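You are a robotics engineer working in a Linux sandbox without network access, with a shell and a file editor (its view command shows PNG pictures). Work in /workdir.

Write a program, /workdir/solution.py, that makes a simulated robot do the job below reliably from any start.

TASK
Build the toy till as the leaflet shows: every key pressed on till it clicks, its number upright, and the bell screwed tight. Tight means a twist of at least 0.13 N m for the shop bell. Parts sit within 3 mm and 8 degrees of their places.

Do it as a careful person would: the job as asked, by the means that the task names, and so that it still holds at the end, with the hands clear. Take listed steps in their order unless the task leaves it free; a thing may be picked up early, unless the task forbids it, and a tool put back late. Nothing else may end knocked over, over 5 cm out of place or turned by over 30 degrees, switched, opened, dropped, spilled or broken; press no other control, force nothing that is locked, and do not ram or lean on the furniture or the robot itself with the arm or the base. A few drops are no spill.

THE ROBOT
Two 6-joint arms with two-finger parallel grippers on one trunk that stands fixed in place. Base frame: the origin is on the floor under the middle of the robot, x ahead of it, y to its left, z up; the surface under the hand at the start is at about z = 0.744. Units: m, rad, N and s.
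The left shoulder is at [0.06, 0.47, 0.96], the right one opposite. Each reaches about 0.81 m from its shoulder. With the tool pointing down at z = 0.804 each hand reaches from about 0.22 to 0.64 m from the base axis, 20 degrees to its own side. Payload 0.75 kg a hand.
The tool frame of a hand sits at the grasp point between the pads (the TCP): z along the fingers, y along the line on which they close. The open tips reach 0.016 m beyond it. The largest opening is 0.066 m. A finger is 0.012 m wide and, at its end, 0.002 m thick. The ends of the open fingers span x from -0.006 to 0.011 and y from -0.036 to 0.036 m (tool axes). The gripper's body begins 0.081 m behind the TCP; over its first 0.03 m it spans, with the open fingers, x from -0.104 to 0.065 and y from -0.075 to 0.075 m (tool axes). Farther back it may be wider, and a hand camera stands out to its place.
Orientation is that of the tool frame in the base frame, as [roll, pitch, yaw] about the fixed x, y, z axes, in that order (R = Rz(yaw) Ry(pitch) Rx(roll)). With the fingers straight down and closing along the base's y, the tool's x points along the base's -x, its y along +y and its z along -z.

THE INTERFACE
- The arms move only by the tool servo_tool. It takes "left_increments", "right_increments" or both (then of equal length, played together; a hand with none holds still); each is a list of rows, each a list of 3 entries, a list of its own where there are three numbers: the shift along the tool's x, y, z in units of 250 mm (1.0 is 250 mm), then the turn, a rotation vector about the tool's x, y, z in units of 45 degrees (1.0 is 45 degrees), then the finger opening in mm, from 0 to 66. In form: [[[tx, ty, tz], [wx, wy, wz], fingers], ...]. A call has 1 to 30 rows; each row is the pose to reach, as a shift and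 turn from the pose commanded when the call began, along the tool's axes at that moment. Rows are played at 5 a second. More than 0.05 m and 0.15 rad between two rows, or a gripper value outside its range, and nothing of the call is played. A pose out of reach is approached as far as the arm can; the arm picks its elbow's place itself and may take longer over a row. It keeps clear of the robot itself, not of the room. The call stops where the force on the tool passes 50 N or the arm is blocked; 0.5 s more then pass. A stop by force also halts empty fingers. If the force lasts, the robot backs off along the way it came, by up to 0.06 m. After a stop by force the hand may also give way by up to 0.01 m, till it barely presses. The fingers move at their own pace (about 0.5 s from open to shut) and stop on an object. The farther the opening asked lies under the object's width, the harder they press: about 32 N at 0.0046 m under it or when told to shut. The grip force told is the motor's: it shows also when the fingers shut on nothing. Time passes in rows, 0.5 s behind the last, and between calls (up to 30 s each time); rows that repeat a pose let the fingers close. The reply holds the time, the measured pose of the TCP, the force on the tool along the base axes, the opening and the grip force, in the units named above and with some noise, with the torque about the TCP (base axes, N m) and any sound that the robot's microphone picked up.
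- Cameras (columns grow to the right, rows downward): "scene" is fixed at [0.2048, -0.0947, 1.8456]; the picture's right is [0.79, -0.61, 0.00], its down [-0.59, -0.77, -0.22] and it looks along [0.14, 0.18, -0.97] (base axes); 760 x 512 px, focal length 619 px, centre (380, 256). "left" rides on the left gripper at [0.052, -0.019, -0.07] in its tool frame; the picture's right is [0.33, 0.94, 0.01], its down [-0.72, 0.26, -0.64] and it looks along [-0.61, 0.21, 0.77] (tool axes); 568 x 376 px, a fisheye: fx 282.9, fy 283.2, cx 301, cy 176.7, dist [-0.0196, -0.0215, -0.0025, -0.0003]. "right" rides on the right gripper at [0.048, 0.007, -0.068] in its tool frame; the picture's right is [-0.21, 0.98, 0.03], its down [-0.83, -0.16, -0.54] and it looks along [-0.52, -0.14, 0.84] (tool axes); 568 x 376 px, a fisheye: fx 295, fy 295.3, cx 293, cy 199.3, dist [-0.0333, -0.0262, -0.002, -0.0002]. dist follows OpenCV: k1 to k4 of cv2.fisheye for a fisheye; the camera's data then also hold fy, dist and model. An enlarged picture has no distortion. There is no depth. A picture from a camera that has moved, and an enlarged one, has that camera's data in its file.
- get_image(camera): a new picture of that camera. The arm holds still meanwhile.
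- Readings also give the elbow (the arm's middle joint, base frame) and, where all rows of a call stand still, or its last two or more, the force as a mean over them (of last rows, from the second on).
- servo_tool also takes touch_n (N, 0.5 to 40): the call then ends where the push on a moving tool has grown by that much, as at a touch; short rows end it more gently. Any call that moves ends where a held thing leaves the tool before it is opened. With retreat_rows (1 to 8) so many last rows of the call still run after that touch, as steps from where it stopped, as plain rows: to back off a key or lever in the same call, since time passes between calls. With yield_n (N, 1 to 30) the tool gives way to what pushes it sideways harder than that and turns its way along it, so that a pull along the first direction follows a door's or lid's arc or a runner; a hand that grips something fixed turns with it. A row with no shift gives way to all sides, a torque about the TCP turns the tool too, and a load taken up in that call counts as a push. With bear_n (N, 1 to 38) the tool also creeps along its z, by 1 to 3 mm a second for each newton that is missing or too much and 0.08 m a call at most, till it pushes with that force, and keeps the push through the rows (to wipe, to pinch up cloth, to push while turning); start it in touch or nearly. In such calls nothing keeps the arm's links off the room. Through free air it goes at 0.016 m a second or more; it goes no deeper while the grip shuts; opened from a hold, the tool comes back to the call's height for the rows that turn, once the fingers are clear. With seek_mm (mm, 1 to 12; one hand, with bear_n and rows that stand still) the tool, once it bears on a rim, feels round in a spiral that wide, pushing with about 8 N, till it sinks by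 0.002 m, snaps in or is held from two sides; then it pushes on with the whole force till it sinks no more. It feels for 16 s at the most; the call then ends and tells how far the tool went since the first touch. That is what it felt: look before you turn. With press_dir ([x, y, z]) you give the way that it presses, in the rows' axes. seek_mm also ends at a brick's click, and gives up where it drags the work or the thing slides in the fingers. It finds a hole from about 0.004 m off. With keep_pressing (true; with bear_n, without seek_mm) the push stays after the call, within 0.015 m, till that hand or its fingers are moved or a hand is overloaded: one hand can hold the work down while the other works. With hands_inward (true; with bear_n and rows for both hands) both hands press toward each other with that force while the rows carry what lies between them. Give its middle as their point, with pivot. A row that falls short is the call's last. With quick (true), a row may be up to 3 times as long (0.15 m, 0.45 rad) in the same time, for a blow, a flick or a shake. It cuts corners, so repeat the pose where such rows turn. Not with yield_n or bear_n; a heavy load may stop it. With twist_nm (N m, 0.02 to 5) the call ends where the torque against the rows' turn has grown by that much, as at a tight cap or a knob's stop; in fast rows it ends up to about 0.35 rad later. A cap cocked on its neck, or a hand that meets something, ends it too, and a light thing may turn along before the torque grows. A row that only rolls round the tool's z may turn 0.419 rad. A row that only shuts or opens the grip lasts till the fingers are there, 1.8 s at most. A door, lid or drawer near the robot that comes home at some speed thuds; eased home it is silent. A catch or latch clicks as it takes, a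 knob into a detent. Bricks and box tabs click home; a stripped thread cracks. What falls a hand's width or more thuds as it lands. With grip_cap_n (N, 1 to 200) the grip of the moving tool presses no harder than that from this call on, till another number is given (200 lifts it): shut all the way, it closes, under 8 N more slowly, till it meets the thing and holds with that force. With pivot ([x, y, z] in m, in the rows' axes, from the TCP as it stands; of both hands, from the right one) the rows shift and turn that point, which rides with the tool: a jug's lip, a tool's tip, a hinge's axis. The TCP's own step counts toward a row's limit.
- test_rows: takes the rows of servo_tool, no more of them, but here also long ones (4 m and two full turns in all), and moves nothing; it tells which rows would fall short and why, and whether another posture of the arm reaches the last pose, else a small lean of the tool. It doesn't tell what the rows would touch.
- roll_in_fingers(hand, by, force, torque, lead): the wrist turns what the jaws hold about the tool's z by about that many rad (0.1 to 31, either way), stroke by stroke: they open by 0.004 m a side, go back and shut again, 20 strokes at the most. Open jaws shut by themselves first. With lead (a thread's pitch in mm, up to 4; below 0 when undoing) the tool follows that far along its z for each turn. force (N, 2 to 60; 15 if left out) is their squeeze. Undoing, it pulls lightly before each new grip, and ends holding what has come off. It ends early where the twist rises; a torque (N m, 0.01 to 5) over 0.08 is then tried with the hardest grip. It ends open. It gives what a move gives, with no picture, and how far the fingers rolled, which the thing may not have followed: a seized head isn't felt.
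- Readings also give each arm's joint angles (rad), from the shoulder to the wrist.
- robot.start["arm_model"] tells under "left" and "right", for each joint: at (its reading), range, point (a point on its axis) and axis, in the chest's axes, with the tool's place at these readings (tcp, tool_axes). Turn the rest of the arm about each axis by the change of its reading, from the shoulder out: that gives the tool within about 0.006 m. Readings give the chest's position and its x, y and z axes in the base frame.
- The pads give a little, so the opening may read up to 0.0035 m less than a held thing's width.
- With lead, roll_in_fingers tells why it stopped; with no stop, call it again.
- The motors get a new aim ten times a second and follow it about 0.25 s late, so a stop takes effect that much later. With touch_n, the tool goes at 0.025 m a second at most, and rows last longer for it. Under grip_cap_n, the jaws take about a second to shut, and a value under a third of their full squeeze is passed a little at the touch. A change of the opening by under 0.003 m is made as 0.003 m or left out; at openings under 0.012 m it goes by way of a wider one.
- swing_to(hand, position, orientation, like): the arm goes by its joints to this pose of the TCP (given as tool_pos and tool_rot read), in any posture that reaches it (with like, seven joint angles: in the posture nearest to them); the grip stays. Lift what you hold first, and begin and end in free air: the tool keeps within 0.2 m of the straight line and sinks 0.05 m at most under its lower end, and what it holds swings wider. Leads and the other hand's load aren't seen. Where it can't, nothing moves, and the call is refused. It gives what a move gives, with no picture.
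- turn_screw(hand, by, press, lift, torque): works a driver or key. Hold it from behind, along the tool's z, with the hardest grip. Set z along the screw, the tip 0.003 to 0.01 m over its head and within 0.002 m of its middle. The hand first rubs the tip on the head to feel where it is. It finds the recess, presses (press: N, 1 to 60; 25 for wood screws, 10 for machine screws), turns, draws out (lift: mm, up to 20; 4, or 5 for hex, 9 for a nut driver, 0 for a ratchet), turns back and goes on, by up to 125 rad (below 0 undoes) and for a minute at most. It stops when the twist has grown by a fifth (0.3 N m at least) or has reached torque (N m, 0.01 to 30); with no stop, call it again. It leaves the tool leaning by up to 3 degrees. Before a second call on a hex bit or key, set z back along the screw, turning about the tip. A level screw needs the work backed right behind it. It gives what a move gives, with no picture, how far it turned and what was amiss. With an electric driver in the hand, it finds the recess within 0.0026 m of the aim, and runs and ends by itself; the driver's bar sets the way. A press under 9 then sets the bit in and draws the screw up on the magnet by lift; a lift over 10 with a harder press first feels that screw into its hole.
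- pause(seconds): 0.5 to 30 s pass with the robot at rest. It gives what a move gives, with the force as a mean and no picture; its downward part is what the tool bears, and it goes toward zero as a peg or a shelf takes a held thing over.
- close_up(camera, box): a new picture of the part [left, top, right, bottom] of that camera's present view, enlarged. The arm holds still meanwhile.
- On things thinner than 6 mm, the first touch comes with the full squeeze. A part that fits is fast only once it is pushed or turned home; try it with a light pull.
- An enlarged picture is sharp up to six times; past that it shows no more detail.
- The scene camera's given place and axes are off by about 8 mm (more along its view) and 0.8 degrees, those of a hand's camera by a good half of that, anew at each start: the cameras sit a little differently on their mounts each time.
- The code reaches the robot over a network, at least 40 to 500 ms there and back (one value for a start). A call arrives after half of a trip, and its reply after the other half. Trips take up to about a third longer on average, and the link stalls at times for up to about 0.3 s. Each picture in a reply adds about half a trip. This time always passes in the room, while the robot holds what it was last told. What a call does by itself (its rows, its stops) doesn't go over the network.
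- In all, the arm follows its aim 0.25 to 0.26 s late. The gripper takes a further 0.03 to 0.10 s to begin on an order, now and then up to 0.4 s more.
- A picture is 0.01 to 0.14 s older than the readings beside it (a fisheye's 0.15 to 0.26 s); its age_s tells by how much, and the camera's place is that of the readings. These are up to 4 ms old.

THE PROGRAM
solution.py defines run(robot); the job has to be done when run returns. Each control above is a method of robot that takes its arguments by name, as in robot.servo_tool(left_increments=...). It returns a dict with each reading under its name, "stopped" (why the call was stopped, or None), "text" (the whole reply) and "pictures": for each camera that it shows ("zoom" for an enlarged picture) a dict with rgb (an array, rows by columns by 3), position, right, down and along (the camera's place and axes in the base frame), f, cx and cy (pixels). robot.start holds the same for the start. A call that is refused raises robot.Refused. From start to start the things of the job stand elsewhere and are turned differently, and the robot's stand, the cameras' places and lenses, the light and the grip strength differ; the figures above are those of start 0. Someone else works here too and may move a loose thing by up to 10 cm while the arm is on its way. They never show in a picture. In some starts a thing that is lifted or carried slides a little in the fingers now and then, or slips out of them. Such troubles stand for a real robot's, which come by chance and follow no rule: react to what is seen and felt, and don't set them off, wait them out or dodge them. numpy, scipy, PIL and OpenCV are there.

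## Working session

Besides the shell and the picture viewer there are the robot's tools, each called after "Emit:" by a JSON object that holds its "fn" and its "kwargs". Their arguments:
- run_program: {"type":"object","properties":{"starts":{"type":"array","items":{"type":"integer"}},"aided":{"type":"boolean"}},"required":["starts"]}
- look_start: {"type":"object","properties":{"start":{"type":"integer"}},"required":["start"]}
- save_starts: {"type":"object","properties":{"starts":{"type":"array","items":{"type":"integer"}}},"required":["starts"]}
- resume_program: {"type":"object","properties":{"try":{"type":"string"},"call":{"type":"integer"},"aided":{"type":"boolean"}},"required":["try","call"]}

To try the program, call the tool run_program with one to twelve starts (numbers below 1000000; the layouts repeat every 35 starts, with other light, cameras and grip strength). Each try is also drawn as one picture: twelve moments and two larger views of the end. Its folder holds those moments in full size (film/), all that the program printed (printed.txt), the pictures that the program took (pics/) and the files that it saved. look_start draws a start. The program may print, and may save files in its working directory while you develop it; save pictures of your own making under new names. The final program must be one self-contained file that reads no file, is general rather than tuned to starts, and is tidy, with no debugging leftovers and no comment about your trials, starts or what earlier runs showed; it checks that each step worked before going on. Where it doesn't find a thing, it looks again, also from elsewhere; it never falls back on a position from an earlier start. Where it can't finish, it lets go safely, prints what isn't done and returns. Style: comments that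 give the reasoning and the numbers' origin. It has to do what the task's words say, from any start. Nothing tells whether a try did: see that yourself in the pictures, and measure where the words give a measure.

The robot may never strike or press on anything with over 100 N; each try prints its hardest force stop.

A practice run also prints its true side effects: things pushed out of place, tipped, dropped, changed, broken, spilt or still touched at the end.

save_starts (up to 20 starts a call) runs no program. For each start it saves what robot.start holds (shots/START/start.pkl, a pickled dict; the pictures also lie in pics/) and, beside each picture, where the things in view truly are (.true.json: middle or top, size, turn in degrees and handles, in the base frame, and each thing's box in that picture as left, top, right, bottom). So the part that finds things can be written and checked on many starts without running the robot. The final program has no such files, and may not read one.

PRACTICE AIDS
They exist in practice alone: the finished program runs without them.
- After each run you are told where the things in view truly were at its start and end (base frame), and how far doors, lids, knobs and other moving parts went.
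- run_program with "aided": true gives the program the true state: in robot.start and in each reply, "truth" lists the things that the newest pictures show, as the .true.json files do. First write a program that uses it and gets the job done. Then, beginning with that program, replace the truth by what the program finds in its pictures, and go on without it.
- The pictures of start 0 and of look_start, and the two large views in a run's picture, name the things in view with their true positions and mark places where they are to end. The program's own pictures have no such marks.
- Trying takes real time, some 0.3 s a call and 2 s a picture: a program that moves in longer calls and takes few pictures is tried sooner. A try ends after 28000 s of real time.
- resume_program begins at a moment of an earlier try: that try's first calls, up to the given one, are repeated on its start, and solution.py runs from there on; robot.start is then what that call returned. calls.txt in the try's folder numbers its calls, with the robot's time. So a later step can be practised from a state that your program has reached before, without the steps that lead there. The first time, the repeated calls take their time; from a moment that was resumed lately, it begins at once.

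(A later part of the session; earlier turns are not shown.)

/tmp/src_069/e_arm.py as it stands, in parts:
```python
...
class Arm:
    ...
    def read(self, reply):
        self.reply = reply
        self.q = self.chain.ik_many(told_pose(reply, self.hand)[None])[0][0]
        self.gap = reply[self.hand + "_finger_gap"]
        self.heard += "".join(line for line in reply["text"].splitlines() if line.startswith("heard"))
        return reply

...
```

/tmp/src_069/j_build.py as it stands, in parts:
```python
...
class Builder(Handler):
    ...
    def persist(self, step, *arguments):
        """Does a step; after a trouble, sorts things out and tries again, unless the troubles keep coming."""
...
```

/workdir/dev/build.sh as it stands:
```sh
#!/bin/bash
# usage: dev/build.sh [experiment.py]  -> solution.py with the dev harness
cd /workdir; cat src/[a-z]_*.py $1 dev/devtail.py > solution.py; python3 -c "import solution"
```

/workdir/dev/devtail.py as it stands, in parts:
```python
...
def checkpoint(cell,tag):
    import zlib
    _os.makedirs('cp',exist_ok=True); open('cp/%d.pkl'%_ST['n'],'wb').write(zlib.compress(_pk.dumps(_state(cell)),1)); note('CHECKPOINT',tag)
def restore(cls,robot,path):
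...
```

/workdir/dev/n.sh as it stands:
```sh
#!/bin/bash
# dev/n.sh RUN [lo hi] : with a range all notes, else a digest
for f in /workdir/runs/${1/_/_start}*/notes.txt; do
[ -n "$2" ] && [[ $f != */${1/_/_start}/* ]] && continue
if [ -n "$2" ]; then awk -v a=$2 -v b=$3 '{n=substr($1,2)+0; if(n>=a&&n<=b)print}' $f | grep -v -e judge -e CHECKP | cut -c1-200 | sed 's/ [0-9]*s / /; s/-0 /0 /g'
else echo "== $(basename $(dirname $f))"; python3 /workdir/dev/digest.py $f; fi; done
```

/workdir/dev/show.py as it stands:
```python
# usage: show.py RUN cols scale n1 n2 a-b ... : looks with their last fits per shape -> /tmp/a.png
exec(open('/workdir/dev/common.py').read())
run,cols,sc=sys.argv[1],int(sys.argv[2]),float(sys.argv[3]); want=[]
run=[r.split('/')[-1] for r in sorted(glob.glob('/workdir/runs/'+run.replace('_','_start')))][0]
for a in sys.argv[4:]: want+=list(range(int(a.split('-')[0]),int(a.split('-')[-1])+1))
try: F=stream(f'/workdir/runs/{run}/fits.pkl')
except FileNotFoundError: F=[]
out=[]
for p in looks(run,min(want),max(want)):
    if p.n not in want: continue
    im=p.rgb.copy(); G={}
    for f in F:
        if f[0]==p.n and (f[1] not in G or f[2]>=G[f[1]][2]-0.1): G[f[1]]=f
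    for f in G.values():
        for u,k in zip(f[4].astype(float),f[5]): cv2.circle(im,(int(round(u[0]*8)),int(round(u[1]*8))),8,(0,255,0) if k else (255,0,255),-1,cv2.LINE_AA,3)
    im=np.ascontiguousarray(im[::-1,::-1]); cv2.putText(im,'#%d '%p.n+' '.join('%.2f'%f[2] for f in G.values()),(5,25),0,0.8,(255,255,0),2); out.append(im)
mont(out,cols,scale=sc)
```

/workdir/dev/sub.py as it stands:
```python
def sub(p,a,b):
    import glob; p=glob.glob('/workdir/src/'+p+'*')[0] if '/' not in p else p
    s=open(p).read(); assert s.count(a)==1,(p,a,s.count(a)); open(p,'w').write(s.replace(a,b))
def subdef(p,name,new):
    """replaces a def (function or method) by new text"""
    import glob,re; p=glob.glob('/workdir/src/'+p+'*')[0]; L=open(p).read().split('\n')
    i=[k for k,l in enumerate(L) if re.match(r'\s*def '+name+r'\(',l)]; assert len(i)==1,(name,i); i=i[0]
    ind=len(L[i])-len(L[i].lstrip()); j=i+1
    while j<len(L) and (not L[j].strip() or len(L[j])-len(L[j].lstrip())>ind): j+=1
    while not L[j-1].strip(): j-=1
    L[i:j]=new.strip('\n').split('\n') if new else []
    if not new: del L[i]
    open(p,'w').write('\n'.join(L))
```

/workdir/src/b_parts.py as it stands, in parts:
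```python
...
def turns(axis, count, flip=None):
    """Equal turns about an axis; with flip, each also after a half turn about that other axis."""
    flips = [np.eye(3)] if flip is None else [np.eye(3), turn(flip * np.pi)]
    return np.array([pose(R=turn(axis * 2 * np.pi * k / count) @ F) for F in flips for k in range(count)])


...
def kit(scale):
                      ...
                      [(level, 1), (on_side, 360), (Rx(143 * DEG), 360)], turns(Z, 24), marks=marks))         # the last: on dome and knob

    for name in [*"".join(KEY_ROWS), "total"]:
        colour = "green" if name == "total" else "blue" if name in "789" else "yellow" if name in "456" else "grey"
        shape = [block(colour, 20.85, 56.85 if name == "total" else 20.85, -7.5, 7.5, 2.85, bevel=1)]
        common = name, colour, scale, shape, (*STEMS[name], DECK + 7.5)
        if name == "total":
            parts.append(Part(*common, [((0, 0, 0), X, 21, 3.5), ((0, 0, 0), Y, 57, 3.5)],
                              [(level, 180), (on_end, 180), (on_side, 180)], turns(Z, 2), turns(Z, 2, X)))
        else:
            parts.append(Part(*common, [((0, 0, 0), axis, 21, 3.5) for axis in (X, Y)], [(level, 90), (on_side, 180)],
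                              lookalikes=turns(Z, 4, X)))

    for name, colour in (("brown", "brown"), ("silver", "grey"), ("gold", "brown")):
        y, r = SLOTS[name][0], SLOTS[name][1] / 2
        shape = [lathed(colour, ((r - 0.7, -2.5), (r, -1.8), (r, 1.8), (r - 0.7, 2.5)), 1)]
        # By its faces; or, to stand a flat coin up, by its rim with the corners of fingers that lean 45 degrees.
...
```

```bash
cd /workdir && dev/n.sh 075_543 0 1000 | grep -E "total|TROUBLE"; OMP_NUM_THREADS=1 python3 dev/show.py 075_543 4 0.6 $(grep -E "(identify.*|see_again |see_held )total" runs/075_start543/notes.txt | awk '{print substr($1,2)}' | tail -8 | tr '\n' ' ')
```

```text
#89 identify [0.33 0.2 0.75] 0.04 total 0
#98 identify [0.34 0.2 0.75] 0.03 total 0
#115 identify [0.34 0.2 0.75] 0.03 total 0
#195 identify [0.65 0.42 0.75] 0.06 total 0
#200 identify [0.34 0.2 0.75] 0.03 total 0.52
#201 identify [0.33 0.2 0.77] 0.06 total 0.58
#202 identify [0.33 0.2 0.77] 0.06 total 0.61
#203 identify [0.33 0.2 0.77] 0.06 total 0.61
#204 identify [0.33 0.2 0.77] 0.06 total 0.65
#207 identify [0.34 0.2 0.75] 0.03 total 0.36
#211 identify [0.34 0.21 0.75] 0.06 total 0.84
#211 find total 0.84 <331.8 199.1 768.3 y-0.8 t90.0>
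#211 plan total right 2.1 6 <331.7 191.0 778.7 y-90.8 t127.5> <470.0 -546.0 747.3 y150.0 t0.0>
#217 see_again total 0.75 [1 0 2.9 17.2 0 3.14e+03]
#217 plan total left 1.1 6.4 <332.7 184.8 775.0 y89.8 t135.0> <422.0 498.0 747.3 y0.0 t0.0>
#223 see_again total 0.85 [0.82 0 -2.8 93.7 0 3.14e+03]
#223 plan total left 0.03 7.4 <331.7 195.7 781.1 y86.4 t180.0> <350.0 324.0 768.3 y180.0 t90.0>
#228 grip total 20.1 21.1 33.4
#230 see_held total 0.96 20.1 [0.45 0.13 2.6 0.05 0.71 -3.2]
#232 see_held total 0.89 20.1 [-0.01 0.03 0.04 0.06 0.5 -3.8]
```

View /tmp/a.png

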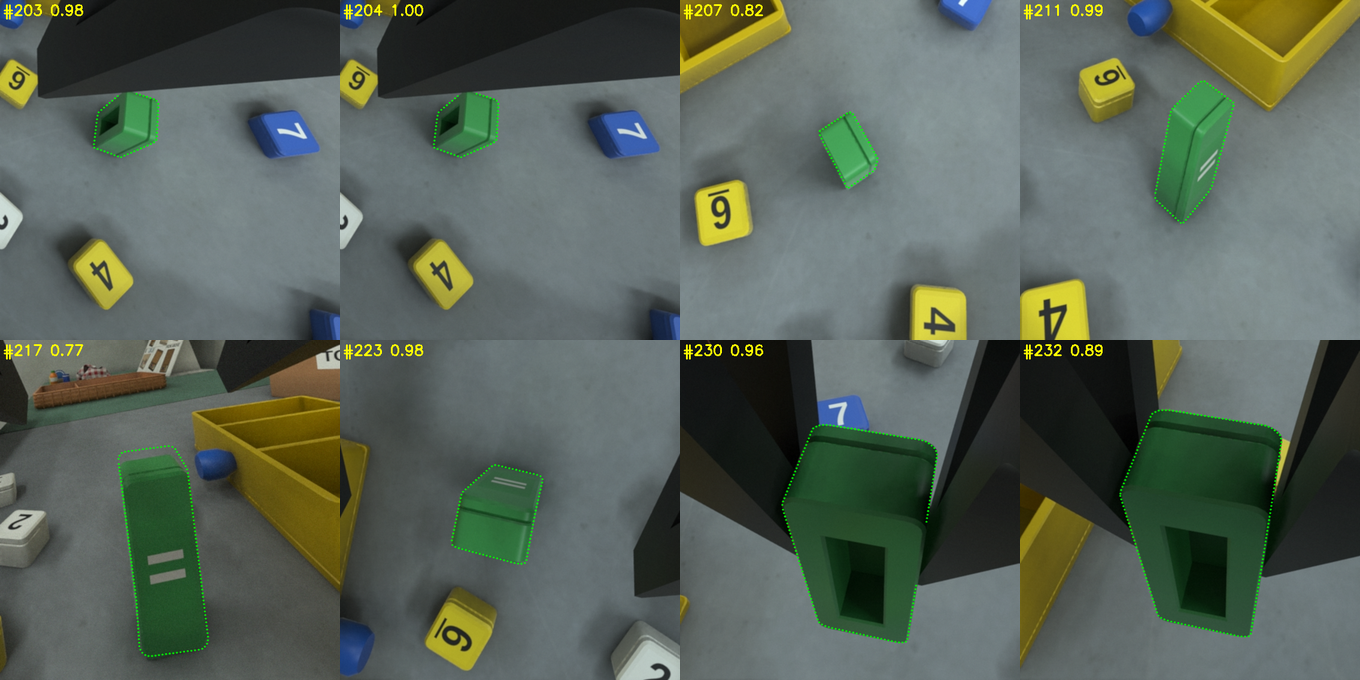

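```bash
cd /workdir && grep -h "see_again total" runs/0[4-6]*/notes.txt | wc -l; grep -h "see_again total.*e+03" runs/0[4-6]*/notes.txt | wc -l; cat > /tmp/e.py <<'E'
exec(open('/workdir/dev/sub.py').read())
sub('b_parts','''(on_side, 180)], turns(Z, 2), turns(Z, 2, X)))''','''(on_side, 180)], turns(Z, 2), turns(X, 2)))''')
E
python3 /tmp/e.py; grep -n "lookalikes" src/*.py | cut -c1-140; ls runs/075_start543/cp; tail -1 runs/075_start543/calls.txt
cat > /tmp/x.py <<'E'

def run(robot):
    import glob
    c = restore(Builder, robot, sorted(glob.glob('/workdir/runs/075_start543/cp/*.pkl'), key=lambda f: int(f.split('/')[-1][:-4]))[-1])
    c.persist(c.fit, c.parts["total"])
    checkpoint(c, "end")
E
dev/build.sh /tmp/x.py
```

```text
240
55
src/b_parts.py:44:    twins: turns that leave it as good as it was; lookalikes: turns that leave its outline as it was;
src/b_parts.py:49:    def __init__(self, name, colour, scale, solids, place, grips, rests, twins=turns(Z, 1), lookalikes=turns(Z, 1), marks=
src/b_parts.py:57:        self.twins, self.lookalikes = twins, lookalikes
src/b_parts.py:97:    parts.append(Part("drawer", "yellow", scale, shape, (0, -24.7, SILL), grips, [(level, 360)], lookalikes=turns(Z, 2)))
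src/b_parts.py:116:                              lookalikes=turns(Z, 4, X)))
src/b_parts.py:135:                      [(level, 180), (on_side, 180), (on_end, 180)], lookalikes=turns(Z, 2, X)))
src/f_find.py:273:    if len(part.lookalikes) == 1:
src/f_find.py:278:    matches = [marks(pic, part, T @ S, others) for S in part.lookalikes]
src/f_find.py:281:        return 0.65 * by_outline * (min(match or 0 for match in matches) > -0.75), T @ part.lookalikes[best]
src/f_find.py:282:    return share * min(1, in_view + 0.25) * matches[best] * (matches[best] > 0.7), T @ part.lookalikes[best]
src/h_plan.py:131:            ways += [(rest @ S)[:3, :3] for rest, _ in part.rests[1:] for S in part.lookalikes]
184.pkl
362.pkl
378.pkl
584 688.7 s close_up
```

Emit:
{"fn": "resume_program", "kwargs": {"try": "075_start543", "call": 584}}

```text
start 543: the program ran to its end; ended at 731 s after 27 calls; force stops 0; side effects: none; picture: runs/076_start543/film.png
truly, at the start (base frame, m): till body middle [0.509, -0.029, 0.777], turned -88.0 degrees; cash insert middle [0.438, 0.267, 0.755], turned -94.0 degrees; display post middle [0.427, -0.484, 0.771], turned 149.0 degrees; price display middle [0.693, -0.403, 0.758], turned 133.0 degrees; paper roll middle [0.349, -0.129, 0.754], turned 6.0 degrees; gold play coin middle [0.393, -0.344, 0.759], turned 87.0 degrees; silver play coin middle [0.398, -0.249, 0.757], turned 87.0 degrees; brown play coin middle [0.395, -0.298, 0.755], turned 87.0 degrees; number five key middle [0.673, 0.171, 0.745], turned 48.0 degrees; number seven key middle [0.353, 0.115, 0.745], turned -155.0 degrees; number two key middle [0.264, 0.257, 0.745], turned 157.0 degrees; number nine key middle [0.266, 0.099, 0.745], turned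 -179.0 degrees; number one key middle [0.233, 0.315, 0.745], turned -167.0 degrees; number zero key middle [0.412, -0.179, 0.745], turned -52.0 degrees; number eight key middle [0.343, -0.043, 0.745], turned 58.0 degrees; number three key middle [0.32, 0.049, 0.745], turned -18.0 degrees
truly, at the end (base frame, m): till body middle [0.374, -0.036, 0.777], turned -165.0 degrees; cash insert middle [0.438, 0.267, 0.755], turned -94.0 degrees; display post middle [0.427, -0.484, 0.771], turned 149.0 degrees; price display middle [0.693, -0.403, 0.758], turned 133.0 degrees; paper roll middle [0.323, -0.231, 0.754], turned 60.0 degrees; gold play coin middle [0.393, -0.344, 0.759], turned 87.0 degrees; silver play coin middle [0.398, -0.249, 0.757], turned 87.0 degrees; brown play coin middle [0.395, -0.298, 0.755], turned 87.0 degrees; number five key middle [0.673, 0.171, 0.745], turned 48.0 degrees; number seven key middle [0.412, 0.501, 0.745], turned -149.0 degrees; number two key middle [0.264, 0.257, 0.745], turned 157.0 degrees; number nine key middle [0.398, -0.547, 0.745], turned 150.0 degrees; number one key middle [0.233, 0.315, 0.745], turned -167.0 degrees; number zero key middle [0.355, -0.485, 0.745], turned 180.0 degrees; number eight key middle [0.47, -0.538, 0.745], turned -150.0 degrees; number three key middle [0.308, 0.218, 0.745], turned 90.0 degrees
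real 34 s, cpu 2 s, 159 MB
```

```bash
cd /workdir && dev/n.sh 076_543 0 1000; export OMP_NUM_THREADS=1; (timeout 560 python3 dev/t_plan2.py 0 > /tmp/u.txt 2>&1 & timeout 560 python3 dev/t_plan2.py 1 2>&1 | cut -c1-170; wait); cut -c1-170 /tmp/u.txt
```

```text
#378 plan total left 1.4 4.9 <350.0 311.8 773.4 y90.0 t127.5> None
#383 see_again total 0.88 [2.1 0 -0.11 0 -5.2 0]
#385 steer 0 [-0.14 -0.43 0.85]
#386 grip total 20.1 21.1 33.4
#388 see_held total 0.94 20.1 [-2 0.23 2.5 0.02 4.3 8]
#391 see_till 0.92 [0.97 -0.13 1.1 -5.8 -2.6 1.3]
#392 see_held total 0.98 20.1 [-0.04 0.05 -0.06 0.02 2.6 1.9]
#394 see_till 0.89 [-0.37 0.39 -0.21 0.16 2.6 0.19]
#395 steer 1 [-0.39 -0.37 -0.08]
#396 slide_in total 2 <0.3 0.6 0.9 y0.2 t0.3>
#397 slide_in total 10 <-0.6 0.7 0.8 y0.4 t0.2>
#398 slide_in total 18 <0.2 -0.2 1.0 y0.0 t0.2>
#399   REPLY servo_tool [heard: snap]
#399 slide_in total 27 <-0.3 0.8 -0.4 y-0.4 t0.6>
#404 see_till 0.93 [0.51 -0.32 0.1 -2.2 -2.6 -2.7]
#405 proud total 0.9 <0.1 0.4 -0.1 y-0.2 t0.1>
1 19/21 13 420.0 -0.0 736.2 y-165.0 4s park total 1 9 2 roll bell post | still |
3 14/15 13 380.0 20.0 741.7 y-165.0 4s park 9 2 6 4 5 3 7 total 0 1 | still |
5 14/27 9 400.0 20.0 746.6 y-165.0 5s park total 6 0 5 9 display 2 | still | roll+
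7 10/12 13 380.0 -0.0 735.5 y-165.0 4s park total 9 1 bell | still | 5+
9 18/25 13 420.0 -0.0 747.1 y-165.0 4s park 5 drawer 6 total 0 9 3 bell | still |
11 13/25 9 380.0 20.0 735.7 y-165.0 6s park total 1 6 7 0 8 roll | still |
13 13/20 13 380.0 20.0 732.8 y-165.0 4s park 3 8 0 5 4 6 2 roll display | still |
15 15/20 13 400.0 -0.0 734.5 y-150.0 4s park 9 8 1 5 | still | 4(11) display+(4)
17 14/17 13 380.0 -20.0 740.5 y-165.0 4s park 4 8 0 3 5*[0.59 0.06](2.0) 2 total | still | 9+
19 14/23 13 400.0 -0.0 737.9 y-150.0 5s park 4 2 total 7 5 6 1 bell | still | display+
21 24/49 7 420.0 -0.0 729.0 y-165.0 7s park total 5 7 3 6 9 roll 1 bell | still | 2+
23 10/12 13 360.0 -0.0 745.1 y-165.0 4s park 6 9 5 0 3 total 7 4 1 | still |
25 16/27 8 400.0 20.0 739.7 y-165.0 6s park 3 1 2 0 5 4 8 9 | still |
27 13/17 13 360.0 -40.0 729.5 y180.0 5s park 5 4 0 7 roll bell | still | 8+ 2+
29 18/20 13 400.0 -60.0 733.6 y-165.0 4s park total 5 drawer 3 4 0 9 7 roll 2 | still | bell+(13)
31 16/18 13 400.0 -0.0 738.3 y-165.0 4s park 4 7 2 5 9 1 total*[0.62 0.02](2.3) 3 | still | drawer+
33 9/11 13 360.0 40.0 737.2 y-165.0 4s park 0 1 2 6 total | still | 5(11)
0 8/12 13 360.0 -0.0 744.8 y-165.0 4s park 9 5 0 2 | still | bell+ 8+
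2 12/18 13 380.0 -0.0 740.2 y-165.0 5s park 7 0 4 2 8 3 bell | still | display+
4 15/21 13 400.0 -0.0 737.6 y-165.0 4s park 8 5 0 1 4 total 9 display | still | 7+
6 12/19 13 380.0 -0.0 741.7 y-165.0 4s park 2 3 9 total 6 0 post | still |
8 25/39 9 420.0 -20.0 742.9 y-150.0 7s park 4 9 8 5 1 2 3 6 post | still |
10 12/17 13 400.0 -0.0 741.5 y-165.0 4s park total 5 0 2 9 3 | still | bell+ 8+(4)
12 17/20 13 420.0 -20.0 743.6 y-150.0 4s park 3 5 2 bell | still | 7+ 8+ display+
14 13/28 7 380.0 -20.0 740.9 y-165.0 8s park total 0 8 6 7 1 roll | still |
16 13/17 13 380.0 -0.0 731.1 y-165.0 4s park 7 5 2 6 4 total 0 | still | 8+
18 12/18 13 380.0 -40.0 739.1 y-165.0 5s park total 7 9 3 8 roll 0 | still | 5+(7)
20 13/15 13 360.0 -20.0 747.0 y180.0 4s park 2 6 total 4 8*[0.56 0.03](0.9) 9 3 1 7 5 roll 0 | still |
22 7/8 13 360.0 -0.0 740.3 y180.0 4s park 1 2 6 8 9 | still |
24 13/18 13 400.0 -0.0 734.3 y-165.0 4s park 7 4 2 5 9 | still |
26 14/19 13 400.0 -0.0 731.6 y-165.0 5s park 3 6 total 7 1 0 8 roll | still | bell+ 9+
28 22/25 13 400.0 20.0 729.9 y-165.0 4s park 0 total 8 5 2 7 6 3 bell roll | still |
30 13/15 13 360.0 -0.0 748.4 y180.0 4s park 5 2 7 3 total roll | still | 8+ 4+ 6+ 1+
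32 15/20 13 360.0 60.0 732.8 y180.0 4s park total 2 5 9 0 1 post | still | 3(5) roll+
34 11/16 13 360.0 20.0 737.7 y-165.0 5s park 1 9 7 bell post roll | still | total+
```

```bash
cd /workdir && python3 dev/final.py; cp solution.py old/final_077.py; diff old/final_073.py solution.py; grep -n -E "note\(|checkpoint|open\(|pickle|import " solution.py
```

```text
2490 lines; longest 146
320,321c320,321
<             parts.append(Part(*common, [((0, 0, 0), X, 21, 3.5), ((0, 0, 0), Y, 57, 3.5)], [(level, 180), (on_end, 180)],
<                               turns(Z, 2), turns(Z, 2, X)))
---
>             parts.append(Part(*common, [((0, 0, 0), X, 21, 3.5), ((0, 0, 0), Y, 57, 3.5)],
>                               [(level, 180), (on_end, 180), (on_side, 180)], turns(Z, 2), turns(X, 2)))
1599a1600
>         bias += 0.5 * (part.name == "total") * (widths[which] > 0.04)    # lengthwise, it leaves the open fingers only 2 to 6 mm a side
15:import itertools
17:import cv2
18:import numpy as np
19:from scipy.spatial import ConvexHull
20:from scipy.spatial.transform import Rotation
```

Emit:
{"fn": "run_program", "kwargs": {"starts": [551,552,553,554,555,556,557,558]}}

```text
start 551: the program ran to its end; ended at 1775 s after 997 calls; force stops 0; side effects: none; picture: runs/077_start551/film.png
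truly, at the start (base frame, m): till body middle [0.548, -0.082, 0.769], turned -103.0 degrees; cash insert middle [0.602, 0.226, 0.748], turned -10.0 degrees; display post middle [0.499, -0.471, 0.764], turned -6.0 degrees; price display middle [0.604, -0.412, 0.751], turned -91.0 degrees; paper roll middle [0.408, -0.167, 0.747], turned 42.0 degrees; gold play coin middle [0.414, -0.284, 0.752], turned 99.0 degrees; silver play coin middle [0.428, -0.375, 0.75], turned -78.0 degrees; brown play coin middle [0.421, -0.33, 0.748], turned 99.0 degrees; number five key middle [0.469, 0.47, 0.738], turned 45.0 degrees; number seven key middle [0.496, 0.124, 0.738], turned 74.0 degrees; number two key middle [0.474, 0.27, 0.738], turned -157.0 degrees; number nine key middle [0.295, 0.417, 0.738], turned -93.0 degrees; number one key middle [0.349, 0.031, 0.738], turned 59.0 degrees; number zero key middle [0.426, -0.034, 0.738], turned -17.0 degrees; number eight key middle [0.314, -0.076, 0.738], turned 162.0 degrees; number three key middle [0.462, 0.157, 0.738], turned 114.0 degrees
truly, at the end (base frame, m): till body middle [0.402, 0.0, 0.769], turned -165.0 degrees; cash insert middle [0.394, 0.033, 0.754], turned -165.0 degrees; display post middle [0.463, -0.045, 0.814], turned 15.0 degrees; price display middle [0.462, -0.044, 0.853], turned -165.0 degrees; paper roll middle [0.341, -0.07, 0.8], turned 15.0 degrees; gold play coin middle [0.324, -0.018, 0.797], turned -165.0 degrees; silver play coin middle [0.316, 0.011, 0.795], turned 16.0 degrees; brown play coin middle [0.309, 0.039, 0.793], turned -164.0 degrees; number five key middle [0.442, 0.033, 0.788], turned -166.0 degrees; number seven key middle [0.485, 0.008, 0.788], turned -165.0 degrees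; number two key middle [0.432, 0.067, 0.788], turned -165.0 degrees; number nine key middle [0.417, -0.011, 0.788], turned -165.0 degrees; number one key middle [0.466, 0.076, 0.788], turned -164.0 degrees; number zero key middle [0.362, 0.048, 0.788], turned -165.0 degrees; number eight key middle [0.451, -0.001, 0.788], turned -164.0 degrees; number three key middle [0.398, 0.058, 0.788], turned -165.0 degrees
bell: tightened with 0.25 N m
The till is built.

start 552: the program ran to its end; ended at 1440 s after 979 calls; force stops 0; side effects: none; picture: runs/077_start552/film.png
truly, at the start (base frame, m): till body middle [0.48, -0.068, 0.768], turned -80.0 degrees; cash insert middle [0.565, 0.237, 0.747], turned -78.0 degrees; display post middle [0.509, -0.569, 0.762], turned 29.0 degrees; price display middle [0.287, -0.284, 0.749], turned 74.0 degrees; paper roll middle [0.26, -0.085, 0.745], turned -74.0 degrees; gold play coin middle [0.369, -0.243, 0.75], turned -93.0 degrees; silver play coin middle [0.368, -0.335, 0.748], turned 89.0 degrees; brown play coin middle [0.369, -0.29, 0.746], turned 89.0 degrees; number five key middle [0.422, 0.125, 0.737], turned -125.0 degrees; number seven key middle [0.356, -0.041, 0.737], turned -167.0 degrees; number two key middle [0.584, 0.1, 0.737], turned 15.0 degrees; number nine key middle [0.351, 0.217, 0.737], turned 143.0 degrees; number one key middle [0.315, 0.421, 0.737], turned -31.0 degrees; number zero key middle [0.417, 0.082, 0.737], turned 6.0 degrees; number eight key middle [0.265, 0.201, 0.737], turned -165.0 degrees; number three key middle [0.247, 0.355, 0.737], turned -128.0 degrees
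truly, at the end (base frame, m): till body middle [0.376, 0.006, 0.768], turned -169.0 degrees; cash insert middle [0.37, 0.04, 0.752], turned -169.0 degrees; display post middle [0.434, -0.043, 0.812], turned 12.0 degrees; price display middle [0.434, -0.042, 0.851], turned -168.0 degrees; paper roll middle [0.311, -0.059, 0.798], turned 12.0 degrees; gold play coin middle [0.298, -0.007, 0.795], turned 11.0 degrees; silver play coin middle [0.294, 0.023, 0.793], turned -169.0 degrees; brown play coin middle [0.287, 0.051, 0.791], turned -169.0 degrees; number five key middle [0.418, 0.036, 0.786], turned -169.0 degrees; number seven key middle [0.459, 0.008, 0.786], turned -169.0 degrees; number two key middle [0.411, 0.07, 0.786], turned -169.0 degrees; number nine key middle [0.39, -0.006, 0.786], turned -169.0 degrees; number one key middle [0.446, 0.077, 0.786], turned -169.0 degrees; number zero key middle [0.34, 0.056, 0.786], turned -169.0 degrees; number eight key middle [0.425, 0.001, 0.786], turned -169.0 degrees; number three key middle [0.377, 0.063, 0.786], turned -169.0 degrees
bell: tightened with 0.23 N m
The till is built.

start 553: the program ran to its end; ended at 1578 s after 1029 calls; force stops 0; side effects: none; picture: runs/077_start553/film.png
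truly, at the start (base frame, m): till body middle [0.534, 0.08, 0.77], turned -84.0 degrees; cash insert middle [0.529, 0.422, 0.748], turned 129.0 degrees; display post middle [0.673, 0.114, 0.764], turned 133.0 degrees; price display middle [0.584, -0.19, 0.751], turned 131.0 degrees; paper roll middle [0.343, -0.106, 0.747], turned 82.0 degrees; gold play coin middle [0.372, -0.289, 0.752], turned -92.0 degrees; silver play coin middle [0.375, -0.196, 0.75], turned -92.0 degrees; brown play coin middle [0.374, -0.243, 0.748], turned 88.0 degrees; number five key middle [0.398, 0.207, 0.739], turned -93.0 degrees; number seven key middle [0.396, 0.12, 0.739], turned 93.0 degrees; number two key middle [0.31, 0.196, 0.739], turned -95.0 degrees; number nine key middle [0.293, 0.393, 0.739], turned 5.0 degrees; number one key middle [0.568, 0.287, 0.739], turned -178.0 degrees; number zero key middle [0.32, 0.248, 0.739], turned 35.0 degrees; number eight key middle [0.434, 0.235, 0.739], turned 162.0 degrees; number three key middle [0.379, -0.014, 0.739], turned -36.0 degrees
truly, at the end (base frame, m): till body middle [0.394, -0.004, 0.77], turned -165.0 degrees; cash insert middle [0.386, 0.03, 0.754], turned -165.0 degrees; display post middle [0.455, -0.049, 0.815], turned 105.0 degrees; price display middle [0.455, -0.049, 0.854], turned -165.0 degrees; paper roll middle [0.334, -0.074, 0.801], turned 15.0 degrees; gold play coin middle [0.316, -0.021, 0.798], turned 15.0 degrees; silver play coin middle [0.308, 0.008, 0.796], turned 15.0 degrees; brown play coin middle [0.302, 0.037, 0.794], turned -164.0 degrees; number five key middle [0.435, 0.029, 0.789], turned -165.0 degrees; number seven key middle [0.478, 0.004, 0.789], turned -165.0 degrees;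 number two key middle [0.425, 0.064, 0.789], turned -165.0 degrees; number nine key middle [0.409, -0.014, 0.789], turned -165.0 degrees; number one key middle [0.46, 0.073, 0.789], turned -164.0 degrees; number zero key middle [0.354, 0.045, 0.789], turned -165.0 degrees; number eight key middle [0.444, -0.005, 0.789], turned -165.0 degrees; number three key middle [0.391, 0.054, 0.789], turned -165.0 degrees
bell: tightened with 0.22 N m
The till is built.

start 554: the program ran to its end; ended at 1882 s after 1290 calls; force stops 0; side effects: none; picture: runs/077_start554/film.png
truly, at the start (base frame, m): till body middle [0.561, -0.237, 0.776], turned -88.0 degrees; cash insert middle [0.586, 0.0, 0.753], turned 12.0 degrees; display post middle [0.623, -0.601, 0.77], turned -79.0 degrees; price display middle [0.336, -0.361, 0.756], turned -152.0 degrees; paper roll middle [0.364, -0.272, 0.751], turned 143.0 degrees; gold play coin middle [0.354, -0.54, 0.757], turned 76.0 degrees; silver play coin middle [0.378, -0.442, 0.755], turned 76.0 degrees; brown play coin middle [0.365, -0.492, 0.753], turned 76.0 degrees; number five key middle [0.423, 0.063, 0.743], turned 25.0 degrees; number seven key middle [0.404, -0.214, 0.743], turned 60.0 degrees; number two key middle [0.427, -0.33, 0.743], turned -64.0 degrees; number nine key middle [0.359, -0.162, 0.743], turned -20.0 degrees; number one key middle [0.377, 0.215, 0.743], turned 118.0 degrees; number zero key middle [0.315, -0.108, 0.743], turned 46.0 degrees; number eight key middle [0.532, 0.179, 0.743], turned -147.0 degrees; number three key middle [0.404, -0.037, 0.743], turned -66.0 degrees
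truly, at the end (base frame, m): till body middle [0.394, -0.065, 0.776], turned -166.0 degrees; cash insert middle [0.386, -0.028, 0.759], turned -166.0 degrees; display post middle [0.46, -0.115, 0.825], turned -76.0 degrees; price display middle [0.459, -0.115, 0.867], turned -166.0 degrees; paper roll middle [0.328, -0.138, 0.809], turned -166.0 degrees; gold play coin middle [0.309, -0.081, 0.806], turned -166.0 degrees; silver play coin middle [0.301, -0.05, 0.804], turned -167.0 degrees; brown play coin middle [0.294, -0.019, 0.802], turned -166.0 degrees; number five key middle [0.439, -0.03, 0.796], turned -166.0 degrees; number seven key middle [0.485, -0.058, 0.796], turned -166.0 degrees; number two key middle [0.429, 0.008, 0.796], turned -166.0 degrees; number nine key middle [0.41, -0.076, 0.796], turned -166.0 degrees; number one key middle [0.467, 0.017, 0.796], turned -166.0 degrees; number zero key middle [0.352, -0.011, 0.796], turned -166.0 degrees; number eight key middle [0.448, -0.067, 0.796], turned -166.0 degrees; number three key middle [0.392, -0.001, 0.796], turned -166.0 degrees
bell: tightened with 0.22 N m
The till is built.

start 555: the program ran to its end; ended at 1285 s after 917 calls; force stops 0; side effects: none; picture: runs/077_start555/film.png
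truly, at the start (base frame, m): till body middle [0.424, -0.052, 0.786], turned -118.0 degrees; cash insert middle [0.471, 0.27, 0.765], turned -90.0 degrees; display post middle [0.453, -0.4, 0.78], turned 70.0 degrees; price display middle [0.439, -0.496, 0.768], turned -51.0 degrees; paper roll middle [0.276, -0.023, 0.764], turned 148.0 degrees; gold play coin middle [0.273, -0.342, 0.769], turned -100.0 degrees; silver play coin middle [0.288, -0.253, 0.767], turned -100.0 degrees; brown play coin middle [0.28, -0.299, 0.765], turned 80.0 degrees; number five key middle [0.266, 0.172, 0.756], turned 126.0 degrees; number seven key middle [0.346, 0.13, 0.756], turned 87.0 degrees; number two key middle [0.232, 0.147, 0.756], turned 28.0 degrees; number nine key middle [0.347, 0.241, 0.756], turned 109.0 degrees; number one key middle [0.627, 0.339, 0.756], turned 64.0 degrees; number zero key middle [0.41, 0.375, 0.756], turned 23.0 degrees; number eight key middle [0.675, 0.16, 0.756], turned 142.0 degrees; number three key middle [0.274, 0.112, 0.756], turned -68.0 degrees
truly, at the end (base frame, m): till body middle [0.353, -0.01, 0.786], turned 180.0 degrees; cash insert middle [0.354, 0.024, 0.771], turned 179.0 degrees; display post middle [0.399, -0.068, 0.829], turned 89.0 degrees; price display middle [0.399, -0.068, 0.867], turned 180.0 degrees; paper roll middle [0.277, -0.059, 0.816], turned 180.0 degrees; gold play coin middle [0.278, -0.005, 0.813], turned -1.0 degrees; silver play coin middle [0.278, 0.023, 0.811], turned 0.0 degrees; brown play coin middle [0.278, 0.052, 0.809], turned 180.0 degrees; number five key middle [0.4, 0.011, 0.804], turned 180.0 degrees; number seven key middle [0.434, -0.024, 0.804], turned 179.0 degrees; number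 two key middle [0.4, 0.045, 0.804], turned 180.0 degrees; number nine key middle [0.365, -0.024, 0.804], turned 179.0 degrees; number one key middle [0.434, 0.045, 0.804], turned 180.0 degrees; number zero key middle [0.329, 0.046, 0.804], turned 180.0 degrees; number eight key middle [0.399, -0.024, 0.804], turned 180.0 degrees; number three key middle [0.365, 0.045, 0.804], turned 180.0 degrees
bell: tightened with 0.20 N m
The till is built.

start 556: the program ran to its end; ended at 1401 s after 949 calls; force stops 0; side effects: none; picture: runs/077_start556/film.png
truly, at the start (base frame, m): till body middle [0.448, -0.123, 0.78], turned 153.0 degrees; cash insert middle [0.653, 0.194, 0.756], turned 6.0 degrees; display post middle [0.467, -0.267, 0.773], turned 115.0 degrees; price display middle [0.551, -0.474, 0.76], turned -120.0 degrees; paper roll middle [0.357, -0.315, 0.755], turned -94.0 degrees; gold play coin middle [0.405, -0.459, 0.76], turned 110.0 degrees; silver play coin middle [0.439, -0.552, 0.758], turned 110.0 degrees; brown play coin middle [0.422, -0.507, 0.756], turned 110.0 degrees; number five key middle [0.497, 0.14, 0.746], turned 160.0 degrees; number seven key middle [0.365, 0.209, 0.746], turned 87.0 degrees; number two key middle [0.333, 0.143, 0.746], turned 11.0 degrees; number nine key middle [0.378, 0.056, 0.746], turned -65.0 degrees; number one key middle [0.522, 0.025, 0.746], turned 24.0 degrees; number zero key middle [0.309, 0.333, 0.746], turned -54.0 degrees; number eight key middle [0.512, 0.337, 0.746], turned 145.0 degrees; number three key middle [0.451, 0.017, 0.746], turned -126.0 degrees
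truly, at the end (base frame, m): till body middle [0.379, -0.024, 0.78], turned -165.0 degrees; cash insert middle [0.371, 0.012, 0.763], turned -165.0 degrees; display post middle [0.444, -0.072, 0.827], turned 105.0 degrees; price display middle [0.444, -0.072, 0.869], turned -165.0 degrees; paper roll middle [0.315, -0.098, 0.812], turned -165.0 degrees; gold play coin middle [0.296, -0.042, 0.809], turned 14.0 degrees; silver play coin middle [0.288, -0.011, 0.807], turned 15.0 degrees; brown play coin middle [0.28, 0.02, 0.805], turned 15.0 degrees; number five key middle [0.422, 0.012, 0.799], turned -165.0 degrees; number seven key middle [0.469, -0.015, 0.799], turned -165.0 degrees; number two key middle [0.412, 0.048, 0.799], turned -165.0 degrees; number nine key middle [0.395, -0.035, 0.799], turned -166.0 degrees; number one key middle [0.449, 0.058, 0.799], turned -165.0 degrees; number zero key middle [0.337, 0.028, 0.799], turned -165.0 degrees; number eight key middle [0.432, -0.025, 0.799], turned -165.0 degrees; number three key middle [0.376, 0.039, 0.799], turned -165.0 degrees
the till is not seen where it was
bell: tightened with 0.26 N m
The till is built.

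start 557: the program ran to its end; ended at 1575 s after 999 calls; force stops 0; side effects: none; picture: runs/077_start557/film.png
truly, at the start (base frame, m): till body middle [0.464, 0.059, 0.775], turned -9.0 degrees; cash insert middle [0.438, 0.401, 0.753], turned -95.0 degrees; display post middle [0.285, -0.031, 0.769], turned 60.0 degrees; price display middle [0.41, -0.361, 0.756], turned -15.0 degrees; paper roll middle [0.618, -0.177, 0.751], turned -63.0 degrees; gold play coin middle [0.299, -0.21, 0.757], turned 102.0 degrees; silver play coin middle [0.278, -0.115, 0.754], turned 102.0 degrees; brown play coin middle [0.289, -0.164, 0.752], turned 102.0 degrees; number five key middle [0.325, 0.203, 0.743], turned 134.0 degrees; number seven key middle [0.263, 0.396, 0.743], turned -97.0 degrees; number two key middle [0.467, 0.294, 0.743], turned -106.0 degrees; number nine key middle [0.509, 0.194, 0.743], turned -123.0 degrees; number one key middle [0.282, 0.033, 0.743], turned 79.0 degrees; number zero key middle [0.253, 0.107, 0.743], turned 129.0 degrees; number eight key middle [0.524, 0.538, 0.743], turned 8.0 degrees; number three key middle [0.583, 0.33, 0.743], turned 80.0 degrees
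truly, at the end (base frame, m): till body middle [0.361, 0.054, 0.775], turned 179.0 degrees; cash insert middle [0.362, 0.09, 0.759], turned 179.0 degrees; display post middle [0.409, -0.01, 0.822], turned -1.0 degrees; price display middle [0.409, -0.009, 0.863], turned 179.0 degrees; paper roll middle [0.28, 0.001, 0.807], turned 179.0 degrees; gold play coin middle [0.279, 0.059, 0.804], turned 179.0 degrees; silver play coin middle [0.28, 0.09, 0.802], turned -1.0 degrees; brown play coin middle [0.28, 0.121, 0.8], turned 0.0 degrees; number five key middle [0.411, 0.075, 0.795], turned 179.0 degrees; number seven key middle [0.448, 0.038, 0.795], turned 179.0 degrees; number two key middle [0.412, 0.113, 0.795], turned 179.0 degrees; number nine key middle [0.373, 0.039, 0.795], turned 180.0 degrees; number one key middle [0.449, 0.112, 0.795], turned 179.0 degrees; number zero key middle [0.335, 0.114, 0.795], turned 179.0 degrees; number eight key middle [0.41, 0.038, 0.795], turned 179.0 degrees; number three key middle [0.374, 0.113, 0.795], turned 179.0 degrees
bell: tightened with 0.21 N m
The till is built.

start 558: the program ran to its end; ended at 1117 s after 666 calls; force stops 0; side effects: none; picture: runs/077_start558/film.png
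truly, at the start (base frame, m): till body middle [0.466, 0.087, 0.777], turned 94.0 degrees; cash insert middle [0.522, 0.346, 0.756], turned -93.0 degrees; display post middle [0.613, -0.192, 0.771], turned -172.0 degrees; price display middle [0.254, -0.227, 0.759], turned -162.0 degrees; paper roll middle [0.329, -0.349, 0.755], turned 147.0 degrees; gold play coin middle [0.344, -0.163, 0.76], turned 81.0 degrees; silver play coin middle [0.332, -0.251, 0.758], turned 82.0 degrees; brown play coin middle [0.338, -0.208, 0.756], turned 82.0 degrees; number five key middle [0.728, 0.328, 0.747], turned -77.0 degrees; number seven key middle [0.244, 0.439, 0.747], turned 145.0 degrees; number two key middle [0.341, 0.13, 0.747], turned -12.0 degrees; number nine key middle [0.573, 0.222, 0.747], turned 109.0 degrees; number one key middle [0.231, 0.172, 0.747], turned -5.0 degrees; number zero key middle [0.374, 0.238, 0.747], turned 133.0 degrees; number eight key middle [0.246, 0.491, 0.747], turned -64.0 degrees; number three key middle [0.422, 0.323, 0.747], turned -95.0 degrees
truly, at the end (base frame, m): till body middle [0.361, 0.035, 0.777], turned -166.0 degrees; cash insert middle [0.354, 0.068, 0.762], turned -166.0 degrees; display post middle [0.613, -0.192, 0.771], turned -172.0 degrees; price display middle [0.254, -0.227, 0.759], turned -162.0 degrees; paper roll middle [0.329, -0.349, 0.755], turned 147.0 degrees; gold play coin middle [0.344, -0.163, 0.76], turned 81.0 degrees; silver play coin middle [0.332, -0.251, 0.758], turned 82.0 degrees; brown play coin middle [0.338, -0.208, 0.756], turned 82.0 degrees; number five key middle [0.4, 0.066, 0.794], turned -166.0 degrees; number seven key middle [0.441, 0.041, 0.794], turned -166.0 degrees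; number two key middle [0.426, 0.563, 0.747], turned -180.0 degrees; number nine key middle [0.375, 0.025, 0.794], turned -166.0 degrees; number one key middle [0.203, 0.076, 0.747], turned -3.0 degrees; number zero key middle [0.424, 0.497, 0.747], turned -180.0 degrees; number eight key middle [0.408, 0.033, 0.794], turned -166.0 degrees; number three key middle [0.422, 0.323, 0.747], turned -95.0 degrees
the fingers shut to 0.0 mm on the key 1
bell: tightened with 0.26 N m
no hand can take the key 1 from where it lies
no hand can take the key 1 from where it lies
no hand can take the key 1 from where it lies
no hand can take the key 1 from where it lies
no hand can take the key 1 from where it lies
Stopped: no hand can take the key 1 from where it lies. Not done: key 1, key 2, key 3, key 0, key total, brown coin, silver coin, gold coin, roll, post, display
```

View /workdir/runs/077_start558/film.png

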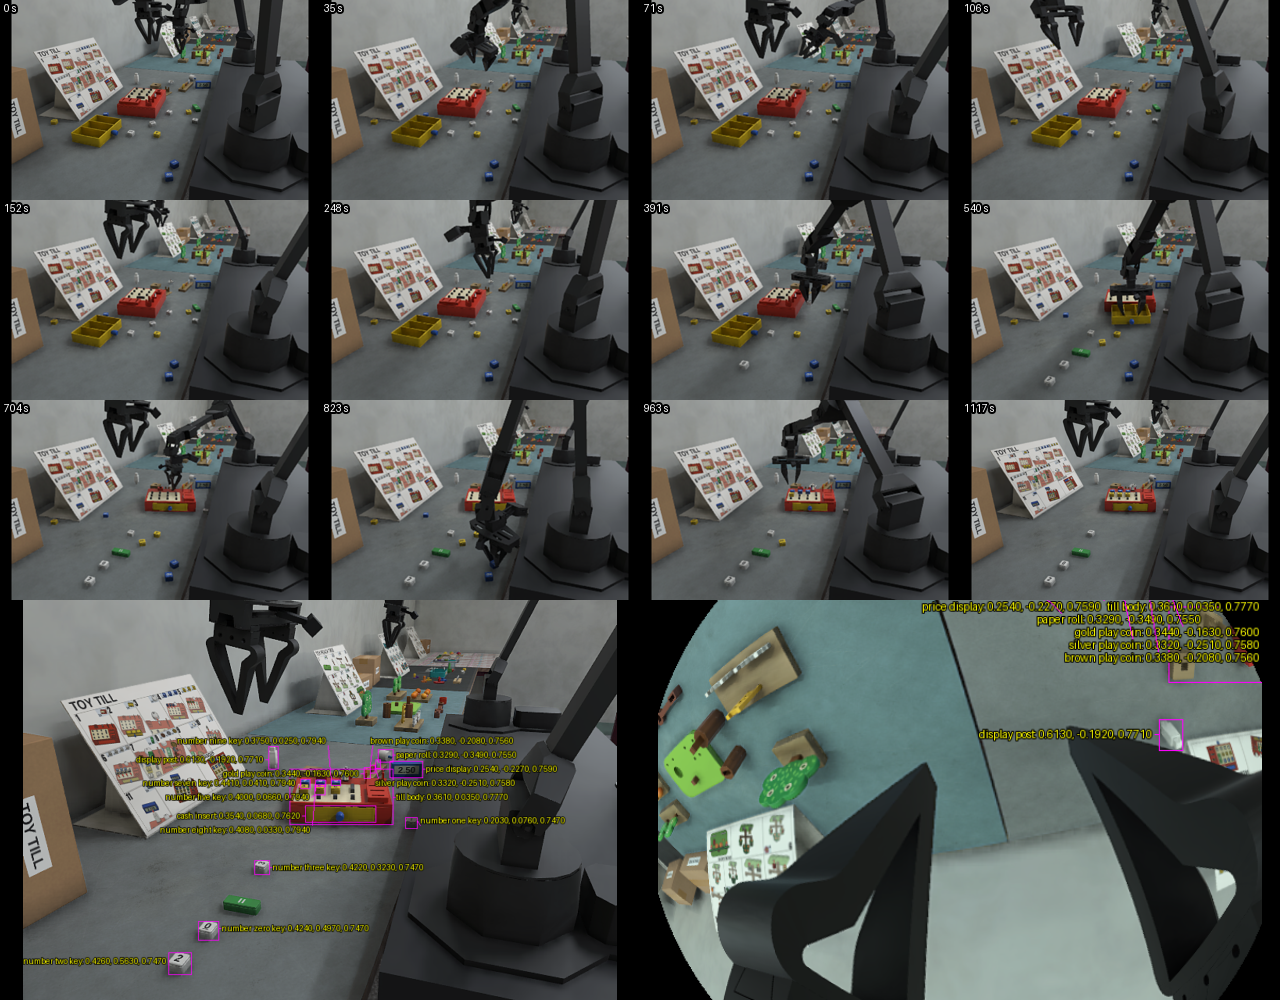

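```bash
cd /workdir && cat src/e_arm.py | sed -n '1,214p' | grep -n -A32 "def strain"; grep -n -A14 "def hull" src/e_arm.py; sed -n 1,30p src/d_kin.py; grep -n -A32 "def ik_many" src/d_kin.py
```

```text
56:    def strain(self, poses, spare):
57-        """How ill each tool pose suits the arm: 0 is easy; infinite where it, or 4 cm over it, is out of reach."""
58-        q, ok = self.chain.ik_many(poses, spare)
59-        above = poses.copy()
60-        above[:, 2, 3] += 0.04
61-        ok &= self.chain.ik_many(above, spare - 2 * MM)[1]
62-        straightness = (0.48 / np.maximum(q[:, 2] - self.chain.crank, 0.1)) ** 4          # a stretched arm aims badly
63-        return np.where(ok, np.sum(((2 * q - LOW - HIGH) / (HIGH - LOW)) ** 6, 1) * 0.5 + 0.02 * q[:, 5] ** 2 + straightness, np.inf)
64-
65-    def levers(self, q):
66-        """How fast the arm's weight, taken to sit in the wrist, rises with each joint (m per rad)."""
67-        return self.chain.jacobian(q, apply(self.chain.fk(q), [0, 0, -0.13]))[2]
68-
69-    def lead(self, q, direction):
70-        lead = self.habit[:, 0] * self.levers(q) + self.habit[:, 1] * direction + self.habit[:, 2]
71-        return lead + self.load * self.chain.jacobian(q)[2] / STIFFNESS if self.load else lead
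72-
73-    def beyond(self, force):
74-        """How far past their angles the soft joints must be aimed for the fingertips to press with this force."""
75-        return self.chain.jacobian(self.angles, apply(self.tool, FINGERTIP))[:3].T @ force / STIFFNESS
76-
77-    def learn(self, direction):
78-        """One step of a Kalman filter for each joint that has moved freely in a known direction."""
79-        features = np.c_[self.levers(self.q), direction, np.ones(6)]
80-        fading = np.array([1, 1, 0.85])
81-        for j in np.flatnonzero(np.abs(direction) > 0.99):
82-            self.habit[j] *= fading
83-            self.doubt[j] = self.doubt[j] * np.outer(fading, fading) + np.diag([0.0003, 0.0002, 0.0016]) ** 2
84-            gain = self.doubt[j] @ features[j]
85-            gain /= features[j] @ gain + 0.003 ** 2
86-            self.habit[j] += gain * np.clip(self.aim[j] - self.q[j] - self.habit[j] @ features[j], -0.012, 0.012)
87-            self.doubt[j] -= np.outer(gain, features[j] @ self.doubt[j])
88-
45:    def hull(self, opening):
46-        """Points on the fingers, the gripper and its camera, in the tool's frame."""
47-        finger = FINGER_POINTS + [0, opening / 2, 0]
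48-        return np.vstack([finger, finger * [1, -1, 1], GRIPPER_POINTS, CAMERA_POINTS + self.chain.mount[:3, 3]])
49-
50-    def near(self, T):
51-        """Joint angles for the pose; where it is out of reach, for one drawn back toward the rest pose."""
52-        step = step_to(T, self.chain.fk(np.r_[self.chain.ik_many(T[None])[0][0, 0], REST[1:]])) * [1, 1, 1, 0, 0, 0]
53-        angles, ok = self.chain.ik_many(np.array([nudge(T, step * s) for s in np.linspace(0, 0.5, 26)]), -4 * MM)
54-        return angles[ok.argmax()].clip(LOW - 0.02, HIGH + 0.02)
55-
56-    def strain(self, poses, spare):
57-        """How ill each tool pose suits the arm: 0 is easy; infinite where it, or 4 cm over it, is out of reach."""
58-        q, ok = self.chain.ik_many(poses, spare)
59-        above = poses.copy()


# ---------------------------------------------------------------- kinematics and calibration

AXIS = [2, 1, 1, 2, 1, 2]            # each joint's axis in its own link's frame; the third of the seven readings is a fixed dummy
# Well inside the joints' ranges, and clear of the straight wrist, where the posture may flip.
LOW = np.array([-2.0, -1.2, 0.25, -1.9, 0.2, -2.9])
HIGH = np.array([2.0, 1.212, 2.75, 1.9, 2.10, 2.9])


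class Chain:
    """One arm's kinematics, from the robot's own model, with the errors found by calibration."""

    def __init__(self, start, hand):
        model = start["arm_model"][hand]
        shoulder, elbow, wrist = (np.array(model["point"][i]) for i in (1, 3, 5))
        self.shoulder = shoulder + start["chest position"]
        self.sign = np.where(np.array(AXIS) == 2, np.sign(model["axis"][0][2]), 1)
        self.upper, self.fore, self.hand = norm(elbow - shoulder), norm(wrist - elbow), norm(model["tcp"] - wrist)
        self.crank = np.arctan2(np.cross(model["axis"][1], [0, 0, 1]) @ (elbow - shoulder), (elbow - shoulder)[2]) - model["at"][1]
        self.lens = {k: v for k, v in start["pictures"][hand].items() if k != "rgb"}
        self.frame_size = start["pictures"][hand]["rgb"].shape[1::-1]
        self.told_mount = self.mount = inv(told_pose(start, hand)) @ told_camera(self.lens)
        self.offsets = np.zeros(6)

    def links(self, q):
        steps = [self.shoulder, (0, 0, 0), self.upper * np.array([np.sin(self.crank), 0, np.cos(self.crank)]),
                 (0, 0, self.fore), (0, 0, 0), (0, 0, self.hand)]
        joints = [pose(p, turn(np.eye(3)[axis] * a)) for p, axis, a in zip(steps, AXIS, q)]
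        return list(itertools.accumulate(joints, np.matmul))
41:    def ik_many(self, poses, spare=0.0):
42-        """Elbow-up joint angles for an array of tool poses, and which of them are within reach."""
43-        w = poses[:, :3, 3] - self.hand * poses[:, :3, 2] - self.shoulder
44-        a, b, d = self.upper, self.fore, norm(w)
45-        q0 = np.arctan2(w[:, 1], w[:, 0])
46-        q1 = (np.arctan2(norm(w[:, :2]), w[:, 2]) - self.crank
47-              - np.arccos(np.clip((a * a + d * d - b * b) / (2 * a * d), -1, 1)))
48-        q2 = np.pi + self.crank - np.arccos(np.clip((a * a + b * b - d * d) / (2 * a * b), -1, 1))
49-        # The rows of the tool's rotation, taken back through the waist's turn and the forearm's pitch.
50-        c0, s0, c, s = (f(angle)[:, None] for angle in (q0, q1 + q2) for f in (np.cos, np.sin))
51-        x, y, z = poses[:, :3, :3].transpose(1, 0, 2)
52-        x, y = c0 * x + s0 * y, c0 * y - s0 * x
53-        x, z = c * x - s * z, s * x + c * z
54-        q = np.c_[q0, q1, q2, np.arctan2(y[:, 2], x[:, 2]), np.arccos(np.clip(z[:, 2], -1, 1)), np.arctan2(z[:, 1], -z[:, 0])]
55-        return q, (d < a + b - 6 * MM - spare) & np.all((q > LOW + 5 * spare) & (q < HIGH - 5 * spare), 1)
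56-
57-    def ik(self, T, spare=0.0):
58-        q, ok = self.ik_many(T[None], spare)
59-        return q[0] if ok[0] else None
60-
61-
62-def told_pose(reply, hand):
63-    return pose(reply[hand + "_tool_pos"], Rotation.from_euler("xyz", reply[hand + "_tool_rot"]).as_matrix())
64-
65-
66-def told_camera(data):
67-    return pose(data["position"], Rotation.from_matrix(np.c_[data["right"], data["down"], data["along"]]).as_matrix())
68-
69-
70-def calibrate(chains, sightings, finger_views, till):
71-    """Finds the joint offsets, the cameras' mounts, the kit's scale and the till's pose.
72-
73-    sightings: (hand, joint readings, Fit of the till at scale 1); finger_views: hand -> Fit of the tool.
```

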